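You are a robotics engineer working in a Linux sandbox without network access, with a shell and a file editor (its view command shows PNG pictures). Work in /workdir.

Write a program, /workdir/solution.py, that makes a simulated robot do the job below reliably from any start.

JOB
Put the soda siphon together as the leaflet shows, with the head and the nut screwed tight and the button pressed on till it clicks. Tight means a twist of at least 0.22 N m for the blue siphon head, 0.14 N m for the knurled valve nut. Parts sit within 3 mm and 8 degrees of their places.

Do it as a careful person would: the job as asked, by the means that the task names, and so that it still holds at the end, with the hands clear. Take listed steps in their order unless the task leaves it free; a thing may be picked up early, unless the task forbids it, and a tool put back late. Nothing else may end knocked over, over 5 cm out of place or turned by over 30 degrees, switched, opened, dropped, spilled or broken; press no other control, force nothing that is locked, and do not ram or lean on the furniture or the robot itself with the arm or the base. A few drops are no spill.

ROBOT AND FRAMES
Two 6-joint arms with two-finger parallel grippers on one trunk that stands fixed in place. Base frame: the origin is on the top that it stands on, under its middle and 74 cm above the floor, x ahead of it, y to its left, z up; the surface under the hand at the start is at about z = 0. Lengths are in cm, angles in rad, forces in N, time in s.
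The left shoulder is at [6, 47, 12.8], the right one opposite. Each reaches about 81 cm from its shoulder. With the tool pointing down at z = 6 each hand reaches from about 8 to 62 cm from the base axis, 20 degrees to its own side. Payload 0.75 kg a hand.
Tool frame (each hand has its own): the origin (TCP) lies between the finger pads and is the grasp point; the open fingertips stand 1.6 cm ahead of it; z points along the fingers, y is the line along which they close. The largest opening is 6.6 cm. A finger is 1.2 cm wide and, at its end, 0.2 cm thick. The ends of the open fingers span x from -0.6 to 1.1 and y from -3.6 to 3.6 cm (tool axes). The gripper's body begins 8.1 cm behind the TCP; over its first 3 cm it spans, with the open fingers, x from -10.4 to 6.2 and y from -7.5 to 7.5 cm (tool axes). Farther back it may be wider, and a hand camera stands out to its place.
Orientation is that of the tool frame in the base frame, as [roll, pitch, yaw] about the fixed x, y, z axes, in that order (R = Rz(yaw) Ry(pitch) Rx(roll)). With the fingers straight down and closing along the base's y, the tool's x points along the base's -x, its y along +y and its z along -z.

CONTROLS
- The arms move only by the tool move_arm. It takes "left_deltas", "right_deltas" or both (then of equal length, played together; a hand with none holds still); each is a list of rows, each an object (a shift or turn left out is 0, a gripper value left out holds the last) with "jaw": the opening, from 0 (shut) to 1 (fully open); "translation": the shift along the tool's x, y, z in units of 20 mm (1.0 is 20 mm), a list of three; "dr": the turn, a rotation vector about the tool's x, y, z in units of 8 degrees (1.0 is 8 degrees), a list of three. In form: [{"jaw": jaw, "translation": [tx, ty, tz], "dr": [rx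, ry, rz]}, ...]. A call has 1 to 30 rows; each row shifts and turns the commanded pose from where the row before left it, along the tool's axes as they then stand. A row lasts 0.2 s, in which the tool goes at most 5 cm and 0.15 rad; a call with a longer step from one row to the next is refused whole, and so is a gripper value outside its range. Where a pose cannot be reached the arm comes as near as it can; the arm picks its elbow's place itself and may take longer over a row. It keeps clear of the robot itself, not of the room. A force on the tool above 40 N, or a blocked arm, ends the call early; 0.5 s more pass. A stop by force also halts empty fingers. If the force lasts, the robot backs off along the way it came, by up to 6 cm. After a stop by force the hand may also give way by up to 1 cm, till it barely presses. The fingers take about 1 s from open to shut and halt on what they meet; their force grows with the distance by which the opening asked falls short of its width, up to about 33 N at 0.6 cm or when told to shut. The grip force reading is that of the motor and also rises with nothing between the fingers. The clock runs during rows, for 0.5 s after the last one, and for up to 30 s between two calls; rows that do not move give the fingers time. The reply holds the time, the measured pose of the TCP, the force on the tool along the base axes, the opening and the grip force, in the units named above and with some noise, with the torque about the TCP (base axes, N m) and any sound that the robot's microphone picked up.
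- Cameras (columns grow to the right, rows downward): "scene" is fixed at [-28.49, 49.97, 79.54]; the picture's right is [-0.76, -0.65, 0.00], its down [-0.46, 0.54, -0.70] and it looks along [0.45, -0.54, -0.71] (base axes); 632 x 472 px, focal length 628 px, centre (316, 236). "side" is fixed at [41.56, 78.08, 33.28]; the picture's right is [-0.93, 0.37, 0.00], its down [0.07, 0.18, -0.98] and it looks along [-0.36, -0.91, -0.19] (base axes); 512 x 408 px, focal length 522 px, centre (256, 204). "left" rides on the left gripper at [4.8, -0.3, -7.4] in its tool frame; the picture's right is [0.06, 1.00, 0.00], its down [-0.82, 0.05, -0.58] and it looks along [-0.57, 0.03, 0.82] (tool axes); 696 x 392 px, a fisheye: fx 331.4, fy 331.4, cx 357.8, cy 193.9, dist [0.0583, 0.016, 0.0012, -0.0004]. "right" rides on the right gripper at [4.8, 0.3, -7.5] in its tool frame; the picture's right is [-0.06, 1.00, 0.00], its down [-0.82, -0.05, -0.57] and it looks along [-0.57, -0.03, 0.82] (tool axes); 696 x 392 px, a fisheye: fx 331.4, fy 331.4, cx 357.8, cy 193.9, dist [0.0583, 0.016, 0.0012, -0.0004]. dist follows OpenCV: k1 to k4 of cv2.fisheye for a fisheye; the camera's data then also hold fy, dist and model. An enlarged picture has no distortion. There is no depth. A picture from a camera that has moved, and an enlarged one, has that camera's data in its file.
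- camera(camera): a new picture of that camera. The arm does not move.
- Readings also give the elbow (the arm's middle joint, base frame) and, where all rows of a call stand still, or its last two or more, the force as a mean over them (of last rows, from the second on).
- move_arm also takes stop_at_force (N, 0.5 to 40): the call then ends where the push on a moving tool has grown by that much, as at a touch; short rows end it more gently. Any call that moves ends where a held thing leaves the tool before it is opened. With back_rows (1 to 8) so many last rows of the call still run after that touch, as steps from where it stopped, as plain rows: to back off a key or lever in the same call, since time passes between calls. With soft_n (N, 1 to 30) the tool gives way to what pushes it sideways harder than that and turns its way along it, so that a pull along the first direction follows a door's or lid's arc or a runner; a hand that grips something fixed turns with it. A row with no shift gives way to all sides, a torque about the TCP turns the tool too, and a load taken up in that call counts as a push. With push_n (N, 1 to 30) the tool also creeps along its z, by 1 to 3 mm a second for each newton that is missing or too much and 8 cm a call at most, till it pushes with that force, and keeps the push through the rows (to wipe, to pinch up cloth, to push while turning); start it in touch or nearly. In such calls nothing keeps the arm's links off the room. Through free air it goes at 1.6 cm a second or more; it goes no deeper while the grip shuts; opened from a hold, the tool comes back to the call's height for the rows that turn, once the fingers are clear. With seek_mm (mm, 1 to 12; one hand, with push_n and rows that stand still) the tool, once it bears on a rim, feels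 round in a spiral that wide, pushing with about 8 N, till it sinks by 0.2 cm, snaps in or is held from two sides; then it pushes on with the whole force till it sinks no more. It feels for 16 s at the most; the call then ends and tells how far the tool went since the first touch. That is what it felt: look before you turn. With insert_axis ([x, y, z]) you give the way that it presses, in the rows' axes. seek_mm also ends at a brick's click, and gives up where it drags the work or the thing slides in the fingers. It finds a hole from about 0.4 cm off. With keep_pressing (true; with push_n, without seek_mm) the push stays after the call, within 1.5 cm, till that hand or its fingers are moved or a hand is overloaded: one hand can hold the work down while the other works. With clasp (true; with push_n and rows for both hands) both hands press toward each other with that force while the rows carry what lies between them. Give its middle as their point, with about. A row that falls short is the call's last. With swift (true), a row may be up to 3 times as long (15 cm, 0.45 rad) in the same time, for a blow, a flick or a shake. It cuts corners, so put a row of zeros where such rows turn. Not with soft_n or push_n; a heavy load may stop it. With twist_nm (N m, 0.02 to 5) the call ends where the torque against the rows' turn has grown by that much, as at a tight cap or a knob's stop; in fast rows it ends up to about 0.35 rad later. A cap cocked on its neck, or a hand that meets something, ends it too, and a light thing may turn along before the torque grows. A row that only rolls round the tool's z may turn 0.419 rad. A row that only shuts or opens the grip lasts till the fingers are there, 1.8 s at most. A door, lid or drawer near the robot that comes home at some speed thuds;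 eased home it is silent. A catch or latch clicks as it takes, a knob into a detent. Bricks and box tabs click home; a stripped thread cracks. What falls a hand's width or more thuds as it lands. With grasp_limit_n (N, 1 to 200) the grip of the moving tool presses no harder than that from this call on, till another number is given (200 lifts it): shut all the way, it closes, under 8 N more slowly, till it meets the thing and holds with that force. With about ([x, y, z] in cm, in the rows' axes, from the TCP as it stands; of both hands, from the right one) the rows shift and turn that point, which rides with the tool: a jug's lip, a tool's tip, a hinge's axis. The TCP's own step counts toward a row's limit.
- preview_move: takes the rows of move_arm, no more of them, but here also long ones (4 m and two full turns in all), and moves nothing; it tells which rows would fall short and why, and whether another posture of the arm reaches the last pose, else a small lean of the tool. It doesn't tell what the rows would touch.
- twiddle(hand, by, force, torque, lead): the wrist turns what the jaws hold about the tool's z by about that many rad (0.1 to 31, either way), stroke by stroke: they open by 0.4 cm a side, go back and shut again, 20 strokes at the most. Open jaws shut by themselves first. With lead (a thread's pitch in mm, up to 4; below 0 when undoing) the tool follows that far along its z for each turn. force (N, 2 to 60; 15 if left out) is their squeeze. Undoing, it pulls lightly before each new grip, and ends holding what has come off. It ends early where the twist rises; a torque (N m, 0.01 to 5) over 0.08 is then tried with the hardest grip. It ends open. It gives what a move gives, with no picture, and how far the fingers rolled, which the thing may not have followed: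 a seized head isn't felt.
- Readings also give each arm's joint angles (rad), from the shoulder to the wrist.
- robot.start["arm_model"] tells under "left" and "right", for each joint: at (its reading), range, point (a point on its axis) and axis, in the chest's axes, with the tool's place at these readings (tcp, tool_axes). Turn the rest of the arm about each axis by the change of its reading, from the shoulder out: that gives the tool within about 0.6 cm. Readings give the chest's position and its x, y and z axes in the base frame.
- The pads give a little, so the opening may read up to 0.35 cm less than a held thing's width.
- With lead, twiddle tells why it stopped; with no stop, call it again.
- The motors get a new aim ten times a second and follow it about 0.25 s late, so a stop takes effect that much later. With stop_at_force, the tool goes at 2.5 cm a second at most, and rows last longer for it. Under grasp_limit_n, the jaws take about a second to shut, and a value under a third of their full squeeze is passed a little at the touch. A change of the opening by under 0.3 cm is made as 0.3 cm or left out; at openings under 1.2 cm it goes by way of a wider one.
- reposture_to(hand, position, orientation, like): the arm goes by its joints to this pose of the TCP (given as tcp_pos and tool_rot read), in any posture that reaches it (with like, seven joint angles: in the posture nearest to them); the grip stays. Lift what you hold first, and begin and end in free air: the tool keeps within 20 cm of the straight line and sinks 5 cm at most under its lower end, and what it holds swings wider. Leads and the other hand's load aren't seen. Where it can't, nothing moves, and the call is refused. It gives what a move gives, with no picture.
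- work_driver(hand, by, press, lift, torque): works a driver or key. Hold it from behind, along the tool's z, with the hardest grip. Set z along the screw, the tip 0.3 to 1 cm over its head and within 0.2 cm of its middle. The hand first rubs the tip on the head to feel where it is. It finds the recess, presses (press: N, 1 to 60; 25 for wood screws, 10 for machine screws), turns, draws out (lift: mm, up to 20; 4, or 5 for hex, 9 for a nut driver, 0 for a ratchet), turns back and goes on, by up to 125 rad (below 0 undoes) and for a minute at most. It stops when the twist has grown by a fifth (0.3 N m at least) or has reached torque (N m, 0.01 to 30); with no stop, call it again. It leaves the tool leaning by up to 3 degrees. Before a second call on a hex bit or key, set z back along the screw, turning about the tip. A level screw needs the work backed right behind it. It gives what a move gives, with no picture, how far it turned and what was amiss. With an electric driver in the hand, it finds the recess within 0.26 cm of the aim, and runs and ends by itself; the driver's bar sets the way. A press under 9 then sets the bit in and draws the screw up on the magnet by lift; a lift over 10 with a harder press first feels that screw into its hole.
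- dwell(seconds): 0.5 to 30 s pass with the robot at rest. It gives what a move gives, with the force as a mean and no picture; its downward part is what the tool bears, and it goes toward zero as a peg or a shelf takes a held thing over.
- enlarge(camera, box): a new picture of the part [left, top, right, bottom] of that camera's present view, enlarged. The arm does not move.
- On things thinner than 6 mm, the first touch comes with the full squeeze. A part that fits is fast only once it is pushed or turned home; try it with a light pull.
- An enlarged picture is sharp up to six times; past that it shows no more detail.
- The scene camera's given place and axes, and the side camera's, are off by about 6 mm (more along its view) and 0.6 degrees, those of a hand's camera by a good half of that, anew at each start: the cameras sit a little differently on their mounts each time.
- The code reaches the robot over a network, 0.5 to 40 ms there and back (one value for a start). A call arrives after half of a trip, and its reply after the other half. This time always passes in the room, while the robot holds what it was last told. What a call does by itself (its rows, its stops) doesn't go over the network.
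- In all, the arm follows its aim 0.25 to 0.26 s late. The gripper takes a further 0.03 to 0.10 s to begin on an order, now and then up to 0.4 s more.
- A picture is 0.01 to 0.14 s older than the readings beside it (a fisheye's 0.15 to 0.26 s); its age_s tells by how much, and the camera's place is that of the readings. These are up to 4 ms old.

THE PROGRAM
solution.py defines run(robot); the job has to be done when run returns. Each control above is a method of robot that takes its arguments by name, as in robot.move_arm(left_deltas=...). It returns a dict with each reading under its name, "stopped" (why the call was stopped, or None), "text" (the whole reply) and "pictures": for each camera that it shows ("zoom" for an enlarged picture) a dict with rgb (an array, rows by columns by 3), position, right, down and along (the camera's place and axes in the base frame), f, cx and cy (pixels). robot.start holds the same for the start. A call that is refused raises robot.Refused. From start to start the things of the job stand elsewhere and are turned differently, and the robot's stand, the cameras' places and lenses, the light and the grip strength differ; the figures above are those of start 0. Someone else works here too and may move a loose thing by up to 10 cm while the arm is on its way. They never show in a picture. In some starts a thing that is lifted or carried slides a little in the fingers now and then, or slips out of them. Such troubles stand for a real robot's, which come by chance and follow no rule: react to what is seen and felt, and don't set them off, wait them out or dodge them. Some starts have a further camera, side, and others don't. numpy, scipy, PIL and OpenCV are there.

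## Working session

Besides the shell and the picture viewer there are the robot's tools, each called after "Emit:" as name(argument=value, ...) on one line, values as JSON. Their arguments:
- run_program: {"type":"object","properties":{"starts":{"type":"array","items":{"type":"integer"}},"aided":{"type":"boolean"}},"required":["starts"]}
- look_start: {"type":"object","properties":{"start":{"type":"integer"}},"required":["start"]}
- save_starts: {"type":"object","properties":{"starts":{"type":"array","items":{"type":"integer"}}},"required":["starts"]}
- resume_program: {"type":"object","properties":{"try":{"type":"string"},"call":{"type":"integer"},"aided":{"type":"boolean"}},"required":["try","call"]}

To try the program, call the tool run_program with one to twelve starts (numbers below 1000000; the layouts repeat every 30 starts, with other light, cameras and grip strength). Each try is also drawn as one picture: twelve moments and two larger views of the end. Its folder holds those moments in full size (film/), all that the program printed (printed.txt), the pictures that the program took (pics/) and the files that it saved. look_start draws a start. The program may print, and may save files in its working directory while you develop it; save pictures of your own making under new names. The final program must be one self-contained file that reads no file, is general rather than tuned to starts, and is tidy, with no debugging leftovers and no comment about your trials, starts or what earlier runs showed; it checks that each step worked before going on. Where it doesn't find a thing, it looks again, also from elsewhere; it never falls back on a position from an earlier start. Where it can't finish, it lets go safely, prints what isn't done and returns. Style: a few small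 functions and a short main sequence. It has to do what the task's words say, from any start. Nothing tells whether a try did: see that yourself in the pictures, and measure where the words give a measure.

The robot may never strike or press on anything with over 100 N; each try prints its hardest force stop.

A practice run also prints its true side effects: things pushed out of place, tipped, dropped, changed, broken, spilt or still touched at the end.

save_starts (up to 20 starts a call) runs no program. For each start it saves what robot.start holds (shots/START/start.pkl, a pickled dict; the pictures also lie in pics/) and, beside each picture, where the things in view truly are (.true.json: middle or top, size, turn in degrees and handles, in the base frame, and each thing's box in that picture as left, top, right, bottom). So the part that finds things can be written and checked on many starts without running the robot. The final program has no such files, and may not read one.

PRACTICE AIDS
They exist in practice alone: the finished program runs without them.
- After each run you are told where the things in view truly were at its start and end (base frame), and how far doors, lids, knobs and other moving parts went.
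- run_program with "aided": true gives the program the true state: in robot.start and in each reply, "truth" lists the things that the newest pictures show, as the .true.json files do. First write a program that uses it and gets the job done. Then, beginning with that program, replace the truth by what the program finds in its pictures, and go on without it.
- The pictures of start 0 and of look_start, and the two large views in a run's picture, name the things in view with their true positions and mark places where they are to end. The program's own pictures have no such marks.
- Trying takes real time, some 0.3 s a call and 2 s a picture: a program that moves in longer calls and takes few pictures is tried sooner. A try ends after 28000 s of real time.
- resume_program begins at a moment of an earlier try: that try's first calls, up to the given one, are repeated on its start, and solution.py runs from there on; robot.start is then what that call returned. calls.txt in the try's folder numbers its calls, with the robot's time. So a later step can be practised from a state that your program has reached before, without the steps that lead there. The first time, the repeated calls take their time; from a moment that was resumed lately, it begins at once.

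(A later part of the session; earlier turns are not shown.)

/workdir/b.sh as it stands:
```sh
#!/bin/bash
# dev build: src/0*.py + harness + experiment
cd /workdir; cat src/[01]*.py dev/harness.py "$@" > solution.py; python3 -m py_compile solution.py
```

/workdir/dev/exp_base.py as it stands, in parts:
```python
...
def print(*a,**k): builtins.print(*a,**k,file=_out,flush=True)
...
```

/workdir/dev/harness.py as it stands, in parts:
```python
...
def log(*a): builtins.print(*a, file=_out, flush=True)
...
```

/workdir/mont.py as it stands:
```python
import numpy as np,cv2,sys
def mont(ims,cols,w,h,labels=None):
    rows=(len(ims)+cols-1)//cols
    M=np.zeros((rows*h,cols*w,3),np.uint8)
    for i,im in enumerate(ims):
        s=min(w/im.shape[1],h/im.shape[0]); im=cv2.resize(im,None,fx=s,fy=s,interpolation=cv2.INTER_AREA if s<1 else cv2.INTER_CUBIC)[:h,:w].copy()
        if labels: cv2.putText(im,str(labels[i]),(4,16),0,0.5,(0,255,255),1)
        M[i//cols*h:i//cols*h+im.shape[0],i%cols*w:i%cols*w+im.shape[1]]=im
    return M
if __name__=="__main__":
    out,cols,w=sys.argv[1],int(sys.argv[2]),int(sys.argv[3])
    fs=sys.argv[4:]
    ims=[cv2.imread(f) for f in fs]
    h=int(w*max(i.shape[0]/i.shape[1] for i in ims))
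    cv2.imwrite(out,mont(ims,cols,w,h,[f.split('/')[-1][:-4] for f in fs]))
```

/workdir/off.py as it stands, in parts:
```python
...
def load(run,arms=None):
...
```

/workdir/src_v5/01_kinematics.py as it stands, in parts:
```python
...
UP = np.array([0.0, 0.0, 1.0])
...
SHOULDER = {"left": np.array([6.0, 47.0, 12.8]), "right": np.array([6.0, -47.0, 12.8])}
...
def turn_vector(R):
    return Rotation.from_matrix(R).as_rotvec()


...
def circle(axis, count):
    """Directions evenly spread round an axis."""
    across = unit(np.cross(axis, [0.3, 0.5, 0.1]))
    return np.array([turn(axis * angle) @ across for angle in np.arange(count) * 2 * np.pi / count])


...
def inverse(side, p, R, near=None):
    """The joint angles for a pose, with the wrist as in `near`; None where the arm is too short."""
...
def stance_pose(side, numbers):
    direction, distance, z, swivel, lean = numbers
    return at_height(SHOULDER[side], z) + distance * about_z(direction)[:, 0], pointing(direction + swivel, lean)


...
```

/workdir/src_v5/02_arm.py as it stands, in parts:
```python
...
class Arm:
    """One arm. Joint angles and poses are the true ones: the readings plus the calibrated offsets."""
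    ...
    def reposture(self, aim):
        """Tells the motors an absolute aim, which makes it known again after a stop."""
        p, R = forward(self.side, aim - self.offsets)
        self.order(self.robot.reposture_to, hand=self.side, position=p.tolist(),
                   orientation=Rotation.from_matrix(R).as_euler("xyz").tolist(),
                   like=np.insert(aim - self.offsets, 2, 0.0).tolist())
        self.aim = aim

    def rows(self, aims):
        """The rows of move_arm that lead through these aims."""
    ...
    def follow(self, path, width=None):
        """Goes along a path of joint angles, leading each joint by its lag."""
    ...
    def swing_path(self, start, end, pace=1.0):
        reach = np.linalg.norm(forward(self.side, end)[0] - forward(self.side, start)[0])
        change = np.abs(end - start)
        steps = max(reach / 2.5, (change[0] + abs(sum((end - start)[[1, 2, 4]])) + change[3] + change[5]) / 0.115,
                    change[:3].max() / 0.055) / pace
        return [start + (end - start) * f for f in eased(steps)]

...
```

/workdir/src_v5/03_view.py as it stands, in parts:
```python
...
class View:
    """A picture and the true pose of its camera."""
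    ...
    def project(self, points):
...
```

```bash
cd /workdir; grep -v "press" runs/046_start113/out.txt | cut -c1-200; ls runs/043_start116/pics | grep png | tail -22 | tr '\n' ' '
```

```text
CHECKPOINT seal0 call 172 t 294.0
CHECKPOINT seal_held call 172 t 294.0
held seal 6 [-0.03 -0.    1.68] [ 0.01 -0.   -1.  ] was [-0.05  0.    1.8 ] [ 0. -0. -1.] 0.93 0.93 terr [ 0.59  0.05 -0.04] tilt 0
stack 7 [ 6.56 16.57  0.06] [-0.02 -0.    0.06] 0.56 terr [0.66 0.07 0.01] tilt 0 [('tube', 1.5, 1.5, 0)] 179.0
injected early release [19.2, 20.1] [ 0.3  0.1 10.9]
CHECKPOINT seal_on call 184 t 315.7
stack 17 [ 6.55 16.59  0.09] [-0.22 -0.16  0.07] 0.47 terr [0.65 0.09 0.04] tilt 0 [('seal', np.float64(19.13), 17.6, 37)] 179.0
check seal 18 0.93 36 [ 0.12 -0.02 18.52] [17.6, 20.6] 37
[24] at grip p [ 6.99 16.88 20.07] e [ 0.02 -0.01 -0.05] er [-0.2   0.11 -0.05] lag [ -1 -28   1  -4  -2   6] F [-0.8, -12.1, 3.1] M [0.29, 0.05, -0.03] o 6.56 0.1
[25] gripped p [ 7.03 16.93 20.08] e [ 0.06  0.04 -0.05] er [-0.19 -0.2   0.29] lag [ -3 -27   0   1  -3  -3] F [-0.1, -7.7, -0.3] M [-0.31, -0.08, -0.01] o 2.69 9.6
TROUBLE 25 the seal is cocked {'bottle': ([6.0, 16.4, 8.8], 1), 'tube': ([6.0, 16.4, 10.4], 1), 'seal': ([6.4, 16.6, 19.1], 37), 'pin': ([21.0, 25.8, 6.4], 0), 'head': ([2.1, -31.5, 1.6], 105), 'nut':
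[30] put p [32.57 20.38  2.36] e [ 0.09 -0.03  0.27] er [-0.18 -0.12  0.03] lag [-2  2  5  2 -9 -2] F [0.9, -0.8, 12.3] M [0.34, 0.25, -0.01] o 2.69 10.3
CHECKPOINT seal1 call 203 t 348.4
find seal 37 [32.34 20.34  0.  ] [(0.9, 0.0), (0.35, 1.6), (0.34, 1.6)]
found seal [31.99 20.1  -0.02] [0. 0. 1.] 0.9 terr [ 0.39 -0.2  -0.07] tilt 0
pick seal 40 left -3.0 0 [31.78 20.1   0.02] [-0.22 -0.01  0.04] 0.95 terr [ 0.18 -0.2  -0.03] tilt 0
pick seal 43 left -3.0 0 [31.78 20.07  0.06] [-0.22 -0.03  0.08] 0.9 terr [ 0.18 -0.23  0.01] tilt 0
[45] at grip p [31.79 20.11  1.86] e [0.02 0.04 0.08] er [-0.2   0.07  0.34] lag [ -1   4 -15   0  -5  -9] F [-9.9, 7.4, 9.9] M [0.27, -0.27, 0.18] o 6.6 0.2
[46] gripped p [31.95 20.24  1.86] e [0.18 0.17 0.08] er [0.03 0.08 0.11] lag [  3   2 -12   3  -9  -2] F [-5.1, 6.2, 6.4] M [0.39, 0.36, 0.08] o 2.5 10.7
[47] lifted p [31.77 19.93  4.78] e [-0.01 -0.14 -0.  ] er [-0.14  0.14  0.24] lag [  3 -36 -11  -1   4   1] F [0.2, 2.1, -8.8] M [-0.4, -0.25, -0.02] o 2.44 11.4
CHECKPOINT seal_held call 217 t 374.8
held seal 51 [-0.2   0.01  1.66] [ 0.01 -0.   -1.  ] was [-0.2  0.   1.8] [-0. -0. -1.] 0.65 0.64 terr [0.6  0.08 0.03] tilt 0
stack 52 [ 6.5  16.57 -0.03] [-0.05 -0.02 -0.05] 0.58 terr [ 0.6   0.07 -0.08] tilt 0 [('tube', 1.5, 1.5, 0)] 179.0
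[56] above p [ 6.47 16.73 21.38] e [ 0.05 -0.01 -0.  ] er [ 0.29  0.01 -0.12] lag [  5 -31   8  -2  -9  -1] F [1.1, -12.2, 6.2] M [0.42, 0.03, 0.03] o 2.44 11.1
bears at 18.63 [18.7, 19.6] 1 [ 0.  -0.1 10.3]
[62] twist 0.40 [ 6.48 16.64 18.38] j5 0.02 tilt 0.7 push 12 F [-0.2, -10.6, 15.0] M 0.09 lag 0.14 o 2.68
bears at 18.37 [18.4, 19.3] 0 [ 0.   0.  10.1]
CHECKPOINT seal_on call 237 t 404.8
stack 70 [ 6.49 16.61 -0.07] [ 0.03  0.01 -0.09] 0.67 terr [ 0.59  0.11 -0.12] tilt 0 [('seal', np.float64(18.35), 18.4, 0)] 179.0
check seal 71 0.95 1 [ 0.   -0.02 18.18] [18.4, 19.3] 0
[81] shove 20 p [ 6.59 16.5  20.8 ] F [2.1, -15.3, 24.8]
[82] shove 20 p [ 6.59 16.55 20.75] F [0.5, -16.0, 26.8]
tamp seal miss 0.28 [18.2, 19.2] 1 [-0.1  0.1  9.9] rise 0.02
[83] shove 25 p [ 6.6  16.71 20.49] F [-0.8, -13.8, 27.8]
[84] shove 25 p [ 6.63 16.67 20.44] F [0.9, -15.9, 33.7]
tamp seal miss -0.03 [17.9, 18.9] 0 [0.  0.1 9.6] rise 0.02
stack 90 [ 6.5  16.6  -0.01] [ 0.01 -0.   -0.03] 0.56 terr [ 0.6   0.1  -0.06] tilt 0 [('seal', 17.95, 17.9, 0)] 179.0
check seal 91 0.95 1 [ 0.01  0.01 17.69] [17.9, 18.8] 0
wall 173 s cpu 12 s
183_zoom.png 186_zoom.png 189_zoom.png 197_zoom.png 198_zoom.png 217_zoom.png 240_right.png 241_zoom.png 244_right.png 245_zoom.png 249_right.png 250_zoom.png 253_right.png 254_zoom.png 257_right.png 258_zoom.png 262_right.png 263_zoom.png 266_right.png 267_zoom.png 270_right.png 271_zoom.png 
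```

```bash
cd /workdir; python3 - <<'EOF'
import cv2,numpy as np
d='runs/043_start116/pics/'
a=cv2.imread(d+'240_right.png'); b=cv2.resize(cv2.imread(d+'241_zoom.png'),(392,392)); c=cv2.imread(d+'000_scene.png'); e=cv2.imread(d+'061_right.png')
top=np.hstack([a,b,np.zeros((392,1328-696-392,3),np.uint8)]); bot=np.hstack([c,np.vstack([e,np.zeros((80,696,3),np.uint8)])])
cv2.imwrite('v/m.png',np.vstack([top,bot]))
EOF
python3 - <<'EOF'
import json,glob
for f in glob.glob('/workdir/shots/26/pics/*scene*.true.json'):
    for t in json.load(open(f))['things']: print({k:v for k,v in t.items() if k!='box'})
EOF
```

```text
{'name': 'steel siphon bottle', 'centre': [7.3, 24.6, 8.8], 'size': [9.6, 9.4, 17.5], 'yaw': -90.0, 'tilt': 0, 'foot_top_z': [0.0, 17.5]}
{'name': 'dip tube', 'centre': [21.0, 22.2, 9.2], 'size': [2.9, 2.9, 17.6], 'yaw': -90.0, 'tilt': 0, 'foot_top_z': [0.4, 18.0]}
{'name': 'red neck seal', 'centre': [23.1, 3.9, 0.5], 'size': [3.0, 3.0, 0.9], 'yaw': -39.0, 'tilt': 0, 'foot_top_z': [0.0, 0.9]}
{'name': 'brass valve pin', 'centre': [21.0, 15.8, 6.4], 'size': [1.1, 1.1, 4.7], 'yaw': -90.0, 'tilt': 0, 'foot_top_z': [4.0, 8.7]}
{'name': 'blue siphon head', 'centre': [8.9, -32.7, 1.6], 'size': [8.4, 4.9, 6.6], 'yaw': -92.0, 'tilt': 105, 'foot_top_z': [-2.8, 6.1]}
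{'name': 'knurled valve nut', 'centre': [11.7, 8.4, 0.9], 'size': [3.2, 3.2, 1.7], 'yaw': -72.0, 'tilt': 0, 'foot_top_z': [0.0, 1.7]}
{'name': 'red thumb button', 'centre': [8.5, -13.3, 0.8], 'size': [2.6, 2.6, 1.6], 'yaw': 82.0, 'tilt': 0, 'foot_top_z': [0.0, 1.7]}
{'name': 'leaflet', 'centre': [45.1, -16.2, 13.3], 'size': [42.0, 19.3, 26.5], 'yaw': -79.0, 'tilt': 0, 'foot_top_z': [0.0, 26.5]}
```

View /workdir/v/m.png

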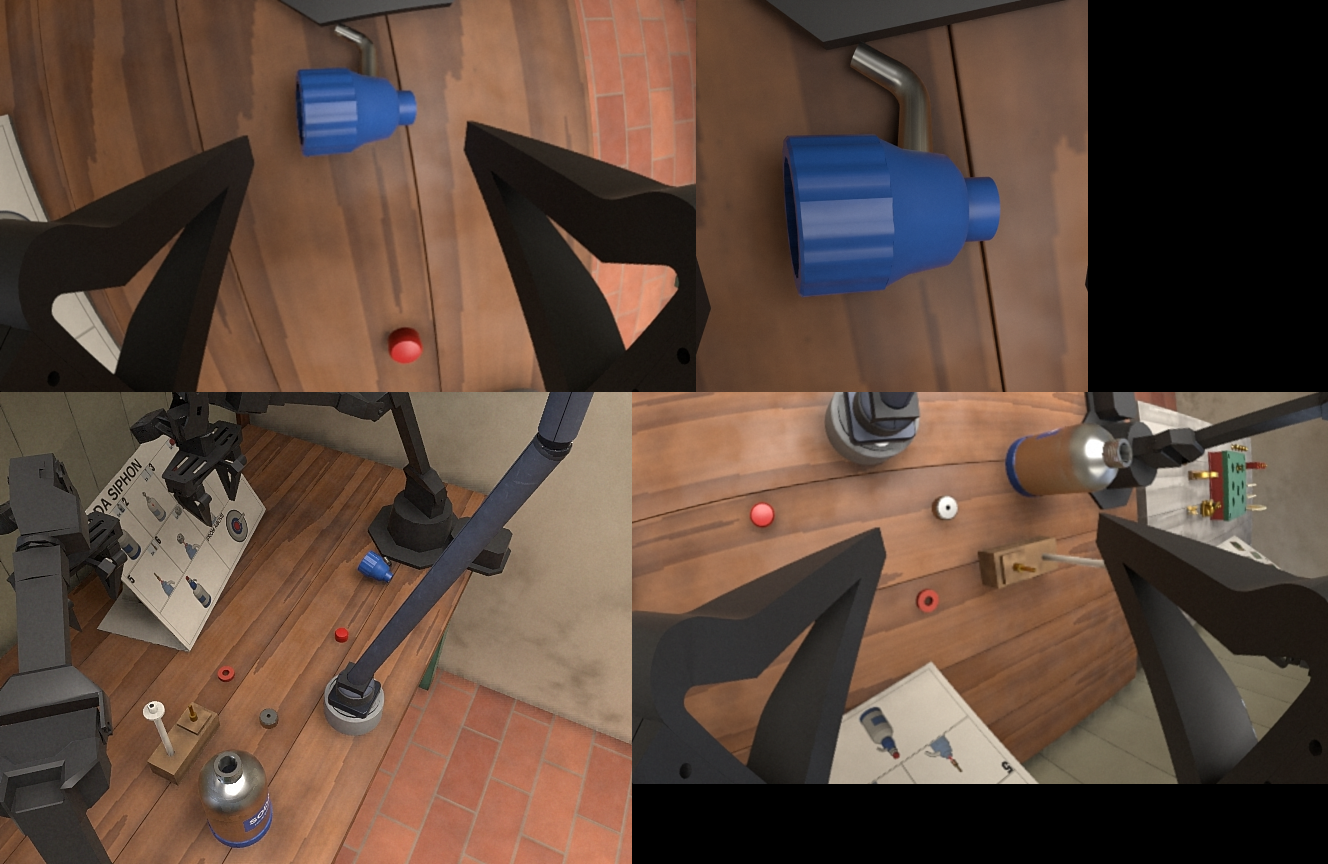

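```bash
cd /workdir && cat > t47.py <<'EOF'
exec(open('off.py').read())
out=[]
for st,cam in ((26,'scene'),(26,'side'),(0,'side'),(0,'scene')):
    d=pickle.load(open(f'shots/{st}/start.pkl','rb'))
    if cam not in d['pictures']: continue
    v=View(d['pictures'][cam]); c=v.project(np.array([6,-47,4.])); h=80
    im=np.clip(255*(v.rgb[...,::-1]/255.)**.55,0,255).astype(np.uint8); im=cv2.copyMakeBorder(im,200,200,200,200,0)
    x0,y0=int(c[0])-h,int(c[1])-h
    crop=cv2.resize(im[y0+200:y0+200+2*h,x0+200:x0+200+2*h],None,fx=4.5,fy=4.5,interpolation=cv2.INTER_CUBIC)
    for z,r,col in ((0,11,(0,255,0)),(8,11,(0,0,255)),(8,7,(255,255,0))):
        for w in circle(UP,48):
            u=(v.project(np.array([6,-47,z])+r*w)-[x0,y0]+.5)*4.5; cv2.circle(crop,(int(u[0]),int(u[1])),2,col,-1)
    out.append(crop)
cv2.imwrite('v/m.png',np.hstack(out[:2]))
EOF
python3 t47.py; grep -l -i "plinth" t*.py dev/*.py 2>/dev/null | head; grep -n "PLINTH" src_v1/*.py src_v2/*.py src_v3/*.py | cut -c1-220
```

```text
t16.py
t17.py
t7.py
src_v1/07_routes.py:9:PLINTHS = np.array([[p[0], p[1], z, 6.8] for p in SHOULDER.values() for z in (3.0, 10.0)])
src_v1/08_handling.py:20:        self.fixtures = np.vstack([MAST, PLINTHS])
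src_v1/08_handling.py:67:    bench.fixtures = np.vstack([MAST, PLINTHS, leaflet_balls(views), balls_along(at_height(tube, 2), at_height(pin, 2), 3.4)])
src_v2/07_routes.py:9:PLINTHS = np.array([[p[0], p[1], z, 6.8] for p in SHOULDER.values() for z in (3.0, 10.0)])
src_v2/08_handling.py:20:        self.fixtures = np.vstack([MAST, PLINTHS])
src_v2/08_handling.py:78:    bench.fixtures = np.vstack([MAST, PLINTHS, leaflet_balls(views), balls_along(at_height(tube, 2), at_height(pin, 2), 3.4)])
src_v3/07_routes.py:9:PLINTH = np.vstack([[*(z * UP + 9.3 * way), 2.1] for way in circle(UP, 24) for z in (2.0, 6.5)]
src_v3/07_routes.py:11:PLINTHS = np.vstack([PLINTH + [*shoulder[:2], 0, 0] for shoulder in SHOULDER.values()])
src_v3/08_handling.py:21:        self.fixtures = np.vstack([MAST, PLINTHS])
src_v3/08_handling.py:79:    bench.parts, bench.fixtures = {}, np.vstack([MAST, PLINTHS, leaflet_balls(views)])
```

View /workdir/v/m.png

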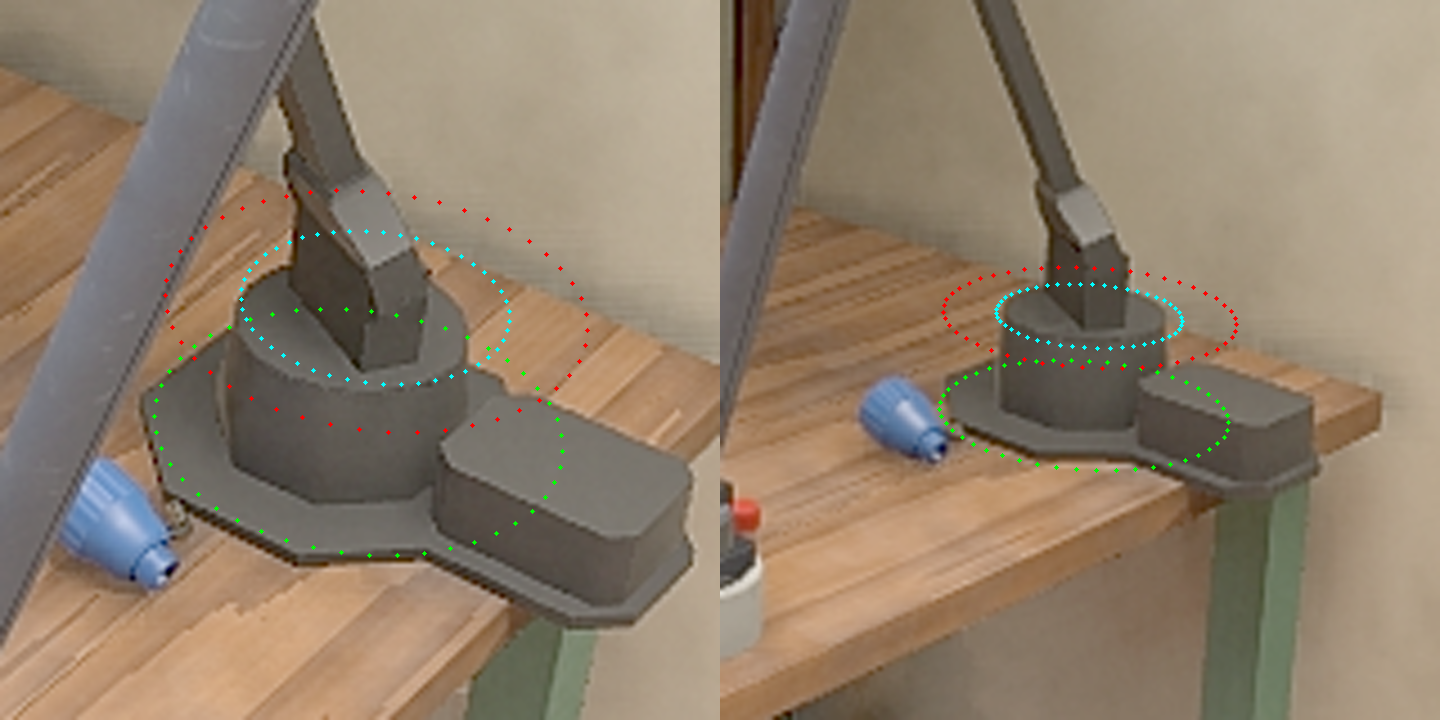

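```bash
cd /workdir && cat t17.py | head -40; grep -l -i "REFUSED\|itself" runs/*/out.txt | head; grep -h -i "STOPPED" runs/02[2-9]*/out.txt | cut -c1-200 | sed 's/^\[[0-9]*\]//' | sed 's/row [0-9]*//; s/at [0-9]* N//' | sort | uniq -c
```

```text
__name__='x'
exec(open('t16.py').read())
for n in (26,):
    b=make(n,np.random.default_rng(0)); part=b.parts['head']; arm=b.helper
    print(n,part.p,part.axis,'r',apart(part.p,SHOULDER[arm.side]))
    for lean in leans(part):
        for turn_ in (0,np.pi):
            pass
            h=bearing(part.axis)+turn_; p,R=grip_pose(part,h,lean); s=''
            for sh in (0, 3 * UP,-standoff(part) * R[:, 2]):
                q=inverse(arm.side,p+sh,R); ok=posture(arm.side,p+sh,R) is not None
                oth=np.vstack([o.balls() for k,o in b.parts.items() if k!='head'])
                w=arm.wall; arm.wall=99
                s+=f" | {'ok' if ok else 'NO'+str(q)} pl {clearance(arm,q,PLINTHS):.1f} oth {clearance(arm,q,oth):.1f}"; arm.wall=w; s+=f" wall {clearance(arm,q,oth[:0]):.1f}"
            print('  ',lean,'sw %.1f'%stance(arm.side,p,R)[3],s)
for z in (37.45,30,26):
    print(z,[r for r in np.arange(15,55,.5) if posture('left',SHOULDER['left']*[1,1,0]+[0,-r,z],pointing(-1.2)) is not None][::1][-1], inverse('left',SHOULDER['left']*[1,1,0]+[0,-36,z],pointing(-1.2)))
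      1  STOPPED stopped (left hand): the force on the tool passed its limit  (the readings are from after the stop); the commanded pose is now the measured one
      2  STOPPED stopped in  (left hand): the force on the tool passed its limit  (the readings are from after the stop); the commanded pose is now the measured one
      7  STOPPED stopped in  (left hand): the held thing left the tool; the commanded pose is now the measured one
      1  STOPPED stopped in  (right hand): the force on the tool passed its limit  (the readings are from after the stop); the commanded pose is now the measured one
      2  STOPPED stopped in  (right hand): the held thing left the tool; the commanded pose is now the measured one
      1 TROUBLE 107 the left arm was stopped: stopped in  (left hand): the force on the tool passed its limit  (the readings are from after the stop); the commanded pose is now the measured one {'
      1 TROUBLE 109 the left arm was stopped: stopped in  (left hand): the force on the tool passed its limit  (the readings are from after the stop); the commanded pose is now the measured one {'
      1 TROUBLE 147 the left arm was stopped: stopped in  (left hand): the held thing left the tool; the commanded pose is now the measured one {'bottle': ([7.5, 17.5, 8.8], 0), 'tube': ([7.5, 17.4, 10.3
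      1 TROUBLE 168 the left arm was stopped: stopped in  (left hand): the held thing left the tool; the commanded pose is now the measured one {'bottle': ([6.1, 16.9, 8.8], 0), 'tube': ([6.1, 16.9, 10.3
      1 TROUBLE 174 the left arm was stopped: stopped in  (left hand): the held thing left the tool; the commanded pose is now the measured one {'bottle': ([7.5, 17.5, 8.8], 0), 'tube': ([7.5, 17.5, 10.3
      1 TROUBLE 189 the right arm was stopped: stopped in  (right hand): the held thing left the tool; the commanded pose is now the measured one {'bottle': ([8.2, 18.3, 8.8], 0), 'tube': ([8.1, 18.3, 10
      1 TROUBLE 195 the left arm was stopped: stopped in  (left hand): the held thing left the tool; the commanded pose is now the measured one {'bottle': ([6.1, 16.9, 8.8], 0), 'tube': ([6.1, 16.9, 10.3
      1 TROUBLE 247 the right arm was stopped: stopped in  (right hand): the held thing left the tool; the commanded pose is now the measured one {'bottle': ([7.5, 17.5, 8.8], 0), 'tube': ([7.4, 17.5, 10
      1 TROUBLE 318 the left arm was stopped: stopped in  (left hand): the held thing left the tool; the commanded pose is now the measured one {'bottle': ([7.5, 17.5, 8.8], 0), 'tube': ([7.4, 17.5, 10.3
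      1 TROUBLE 465 the right arm was stopped: stopped in  (right hand): the force on the tool passed its limit  (the readings are from after the stop); the commanded pose is now the measured one 
      1 TROUBLE 78 the left arm was stopped: stopped in  (left hand): the held thing left the tool; the commanded pose is now the measured one {'bottle': ([6.2, 21.9, 8.8], 0), 'tube': ([21.0, 22.2, 9.2]
      1 TROUBLE 79 the left arm was stopped: stopped in  (left hand): the held thing left the tool; the commanded pose is now the measured one {'bottle': ([2.2, 19.7, 8.8], 0), 'tube': ([1.1, 10.4, 1.0],
```

```bash
cd /workdir && grep -l "right arm was stopped: stopped in row.*force" runs/02*/out.txt; for f in $(grep -l "right arm was stopped: stopped in row.*force" runs/02*/out.txt); do grep -B12 -A2 "TROUBLE 465" $f | cut -c1-330; done; echo; grep -B6 "TROUBLE" runs/025_start66/out.txt | cut -c1-260 | head -40
```

```text
runs/022_start62/out.txt
[442] twist 0.55 z 16.05 j5 2.14 Fz 13.5 Mz 0.15 o 4.8
[443] twist 0.55 z 16.02 j5 2.68 Fz 14.9 Mz 0.15 o 4.8
[444] twist 0.16 z 15.98 j5 2.85 Fz 18.0 Mz 0.13 o 4.8
look_down 452 [ 20.97 -19.24   0.03] [ 0.1  -0.19  0.03] 0.6 terr [ 0.27  0.06 -0.02] tilt 0 16.047209547479827 [16.1, 22.7] 0 -63.0
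[456] at grip p [ 20.94 -19.19  18.46] e [-0.03  0.05  0.06] er [-0.04  0.05 -0.15] lag [ -4 -29 -13  -3   5  -7] F [-1.9, 0.9, -10.0] M [0.42, -0.1, -0.1] o 6.6 0.0
[457] gripped p [ 20.96 -19.23  18.5 ] e [-0.01  0.01  0.1 ] er [-0.04  0.06 -0.16] lag [ -3 -28 -12  -3   3  -6] F [0.6, 4.2, -2.7] M [0.36, 0.01, -0.11] o 4.68 32.4
[458] press 18 z 18.43 e [-0.05  0.07  0.54] Fz 22.9
[459] twist 0.55 z 15.98 j5 -2.22 Fz 17.1 Mz 0.15 o 4.68
[460] twist 0.55 z 15.90 j5 -1.67 Fz 23.5 Mz 0.21 o 4.68
[461] twist 0.55 z 15.83 j5 -1.14 Fz 19.6 Mz 0.51 o 4.68
CHECKPOINT pin5 call 464 t 694.2
[465] STOPPED stopped in row 7 (right hand): the force on the tool passed its limit at 40 N (the readings are from after the stop); the commanded pose is now the measured one
TROUBLE 465 the right arm was stopped: stopped in row 7 (right hand): the force on the tool passed its limit at 40 N (the readings are from after the stop); the commanded pose is now the measured one {'bottle': ([18.6, -19.9, 9.7], 16), 'tube': ([18.1, -20.0, 11.2], 16), 'seal': ([16.1, -20.5, 18.9], 16), 'pin': ([4.0, -20.8, 6.
CHECKPOINT pin4 call 468 t 700.1
find pin 472 [  4.5  -20.5    6.35] [  3.76 -20.35   4.02] [0. 0. 1.] 0.81 terr [-0.24  0.45 -0.03] tilt 0

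move head right (np.float64(-2.6244674071350214), -0.72) [24.86 -4.65  2.37] [ 1.15 46.36  2.37 -1.02  0.92]
pick head 180 right -2.62 -0.72 [  5.75 -27.49   3.11] [-0.27 -0.13  0.11] 0.75 terr [-2.1   1.61  0.63] tilt 105
   colour 0.98
pick head 183 right -2.62 -0.72 [  5.7  -27.53   3.21] [-0.31 -0.16  0.21] 0.73 terr [-2.14  1.6   0.68] tilt 105
   colour 0.99
[187] at grip p [  2.18 -28.66   5.42] e [-1.83 -0.16  1.83] er [1.29 1.2  0.5 ] lag [-86  84  66 -71 -97  34] F [-11.1, 6.8, 13.8] M [-0.87, -0.53, -1.07] o 6.35 0.0
TROUBLE 188 the fingers missed the head {'bottle': ([8.2, 18.3, 8.8], 0), 'tube': ([8.1, 18.3, 10.3], 0), 'seal': ([8.1, 18.4, 18.4], 1), 'pin': ([21.0, 25.8, 6.4], 0), 'head': ([5.1, -30.6, 1.7], 104), 'nut': ([15.7, -0.8, 0.9], 0), 'button': ([14.8, -17.8, 0
[189] STOPPED stopped in row 1 (right hand): the held thing left the tool; the commanded pose is now the measured one
TROUBLE 189 the right arm was stopped: stopped in row 1 (right hand): the held thing left the tool; the commanded pose is now the measured one {'bottle': ([8.2, 18.3, 8.8], 0), 'tube': ([8.1, 18.3, 10.3], 0), 'seal': ([8.1, 18.4, 18.4], 1), 'pin': ([21.0, 25.8
--
move head right (np.float64(-2.654269203384376), -0.72) [24.82 -4.66  2.42] [ 1.15 46.34  2.42 -1.02  0.92]
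pick head 199 right -2.65 -0.72 [  5.8  -27.66   3.21] [-0.23 -0.14  0.07] 0.78 terr [-2.08  1.63  0.57] tilt 106
   colour 0.99
pick head 202 right -2.65 -0.72 [  5.77 -27.7    3.3 ] [-0.26 -0.18  0.16] 0.72 terr [-2.1   1.61  0.62] tilt 106
   colour 0.98
[206] at grip p [  1.9  -28.94   5.92] e [-2.15 -0.32  2.26] er [1.55 1.5  0.34] lag [-102   99   75  -84 -118   34] F [-13.0, 7.8, 12.4] M [-0.92, -0.59, -1.19] o 6.33 0.0
TROUBLE 207 the fingers missed the head {'bottle': ([8.2, 18.3, 8.8], 0), 'tube': ([8.1, 18.3, 10.3], 0), 'seal': ([8.1, 18.4, 18.4], 1), 'pin': ([21.0, 25.8, 6.4], 0), 'head': ([5.2, -30.6, 1.8], 102), 'nut': ([15.7, -0.8, 0.9], 0), 'button': ([14.8, -17.8, 0
--
move head right (np.float64(-2.6542151705688757), -0.72) [24.85 -4.65  2.38] [ 1.15 46.36  2.38 -1.02  0.92]
pick head 217 right -2.65 -0.72 [  5.96 -27.67   3.08] [-0.52 -0.12  0.32] 0.77 terr [-2.03  1.7   0.61] tilt 105
   colour 0.98
pick head 220 right -2.65 -0.72 [  5.98 -27.72   3.04] [-0.5  -0.17  0.28] 0.7 terr [-2.04  1.68  0.6 ] tilt 105
   colour 0.99
[224] at grip p [  1.72 -29.07   6.25] e [-2.52 -0.42  2.8 ] er [1.54 1.43 0.71] lag [-121  114   87 -100 -145   49] F [-13.4, 7.4, 13.9] M [-0.84, -0.51, -1.11] o 6.35 0.1
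TROUBLE 225 the fingers missed the head {'bottle': ([8.2, 18.3, 8.8], 0), 'tube': ([8.1, 18.3, 10.3], 0), 'seal': ([8.1, 18.4, 18.4], 1), 'pin': ([21.0, 25.8, 6.4], 0), 'head': ([5.6, -31.1, 1.6], 105), 'nut': ([15.7, -0.8, 0.9], 0), 'button': ([14.8, -17.8, 0
--
move head right (np.float64(-2.664363029934159), -0.72) [24.85 -4.65  2.38] [ 1.15 46.36  2.38 -1.02  0.92]
pick head 235 right -2.66 -0.72 [  6.34 -27.92   3.03] [-0.45 -0.11  0.27] 0.76 terr [-2.08  1.68  0.59] tilt 105
   colour 0.98
pick head 238 right -2.66 -0.72 [  6.33 -27.95   3.02] [-0.45 -0.14  0.26] 0.75 terr [-2.09  1.66  0.59] tilt 105
   colour 0.99
[242] at grip p [  1.18 -30.38   7.87] e [-3.41 -1.52  4.44] er [0.32 0.48 0.27] lag [-189  151  131 -169 -257   80] F [-4.1, -0.6, 14.8] M [-0.69, -0.37, -0.48] o 6.51 0.0
TROUBLE 243 the fingers missed the head {'bottle': ([8.2, 18.3, 8.8], 0), 'tube': ([8.1, 18.3, 10.3], 0), 'seal': ([8.1, 18.4, 18.4], 1), 'pin': ([21.0, 25.8, 6.4], 0), 'head': ([5.6, -31.1, 1.6], 105), 'nut': ([15.7, -0.8, 0.9], 0), 'button': ([14.8, -17.8, 0
--
move head right (np.float64(-2.658038132632895), -0.72) [24.86 -4.65  2.37] [ 1.15 46.36  2.37 -1.02  0.92]
pick head 253 right -2.66 -0.72 [  6.31 -27.91   3.08] [-0.5  -0.15  0.19] 0.75 terr [-2.09  1.69  0.6 ] tilt 105
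   colour 0.98
pick head 256 right -2.66 -0.72 [  6.33 -27.93   3.17] [-0.49 -0.17  0.29] 0.78 terr [-2.08  1.68  0.68] tilt 105
   colour 0.99
[260] at grip p [  1.34 -30.02   7.54] e [-3.25 -1.16  3.98] er [0.37 0.33 0.59] lag [-172  132  125 -151 -230   76] F [-7.1, 1.7, 16.9] M [-0.9, -0.43, -0.65] o 6.49 0.0
```

```bash
cd /workdir; cat > dev/probe.py <<'EOF'
def experiment(robot):
    arm=Arm(robot,'right'); S=SHOULDER['right']; res=[]
    arm.reposture(arm.aim)
    arm.follow(arm.swing_path(arm.goal, inverse('right',*stance_pose('right',[1.35,26,14,0.5,0]))))
    first=True
    for b in (1.35,):
      for z in (3.0,):
        for swivel in (-1.57,1.57,-1.2,1.2,-2.0,2.0,0,2.9):
            for lean in (0,0.35,-0.35,0.7,-0.7,0.92):
                rs=np.arange(23,9,-0.5); poses=[stance_pose('right',[b,r,z,swivel,lean]) for r in rs]
                p0,R0=arm.pose; rows=[]
                for p1,R1 in poses:
                    rows.append({"translation": (R0.T @ (p1 - p0) / 2).tolist(),"dr": (np.degrees(turn_vector(R0.T @ R1)) / 8).tolist()}); p0,R0=p1,R1
                try: r=robot.preview_move(right_deltas=rows)
                except robot.Refused as e: continue
                log('PROBE',b,z,swivel,lean,'|',r['text'][:600].replace('\n',' / '))
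                if first: log({k:v for k,v in r.items() if k!='pictures'}); first=False
EOF
./b.sh dev/common.py dev/probe.py
```

```text
(no output)
```

Emit:
run_program(starts=[116], aided=true)

```text
start 116: the program ran to its end; ended at 9 s after 50 calls; force stops 0; side effects: none; picture: runs/047_start116/film.png
truly, at the start (base frame, cm): steel siphon bottle middle [7.3, 24.6, 8.8], turned -90.0 degrees; dip tube middle [21.0, 22.2, 9.2], turned -90.0 degrees; red neck seal middle [23.1, 3.9, 0.5], turned -39.0 degrees; brass valve pin middle [21.0, 15.8, 6.4], turned -90.0 degrees; blue siphon head middle [8.9, -32.7, 1.6], turned -92.0 degrees; knurled valve nut middle [11.7, 8.4, 0.9], turned -72.0 degrees; red thumb button middle [8.5, -13.3, 0.8], turned 82.0 degrees; leaflet middle [45.1, -16.2, 13.3], turned -79.0 degrees
truly, at the end (base frame, cm): steel siphon bottle middle [7.3, 24.6, 8.8], turned -90.0 degrees; dip tube middle [21.0, 22.2, 9.2], turned -90.0 degrees; red neck seal middle [23.1, 3.9, 0.5], turned -39.0 degrees; brass valve pin middle [21.0, 15.8, 6.4], turned -90.0 degrees; blue siphon head middle [8.9, -32.7, 1.6], turned -92.0 degrees; knurled valve nut middle [11.7, 8.4, 0.9], turned -72.0 degrees; red thumb button middle [8.5, -13.3, 0.8], turned 82.0 degrees; leaflet middle [45.1, -16.2, 13.3], turned -79.0 degrees
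```

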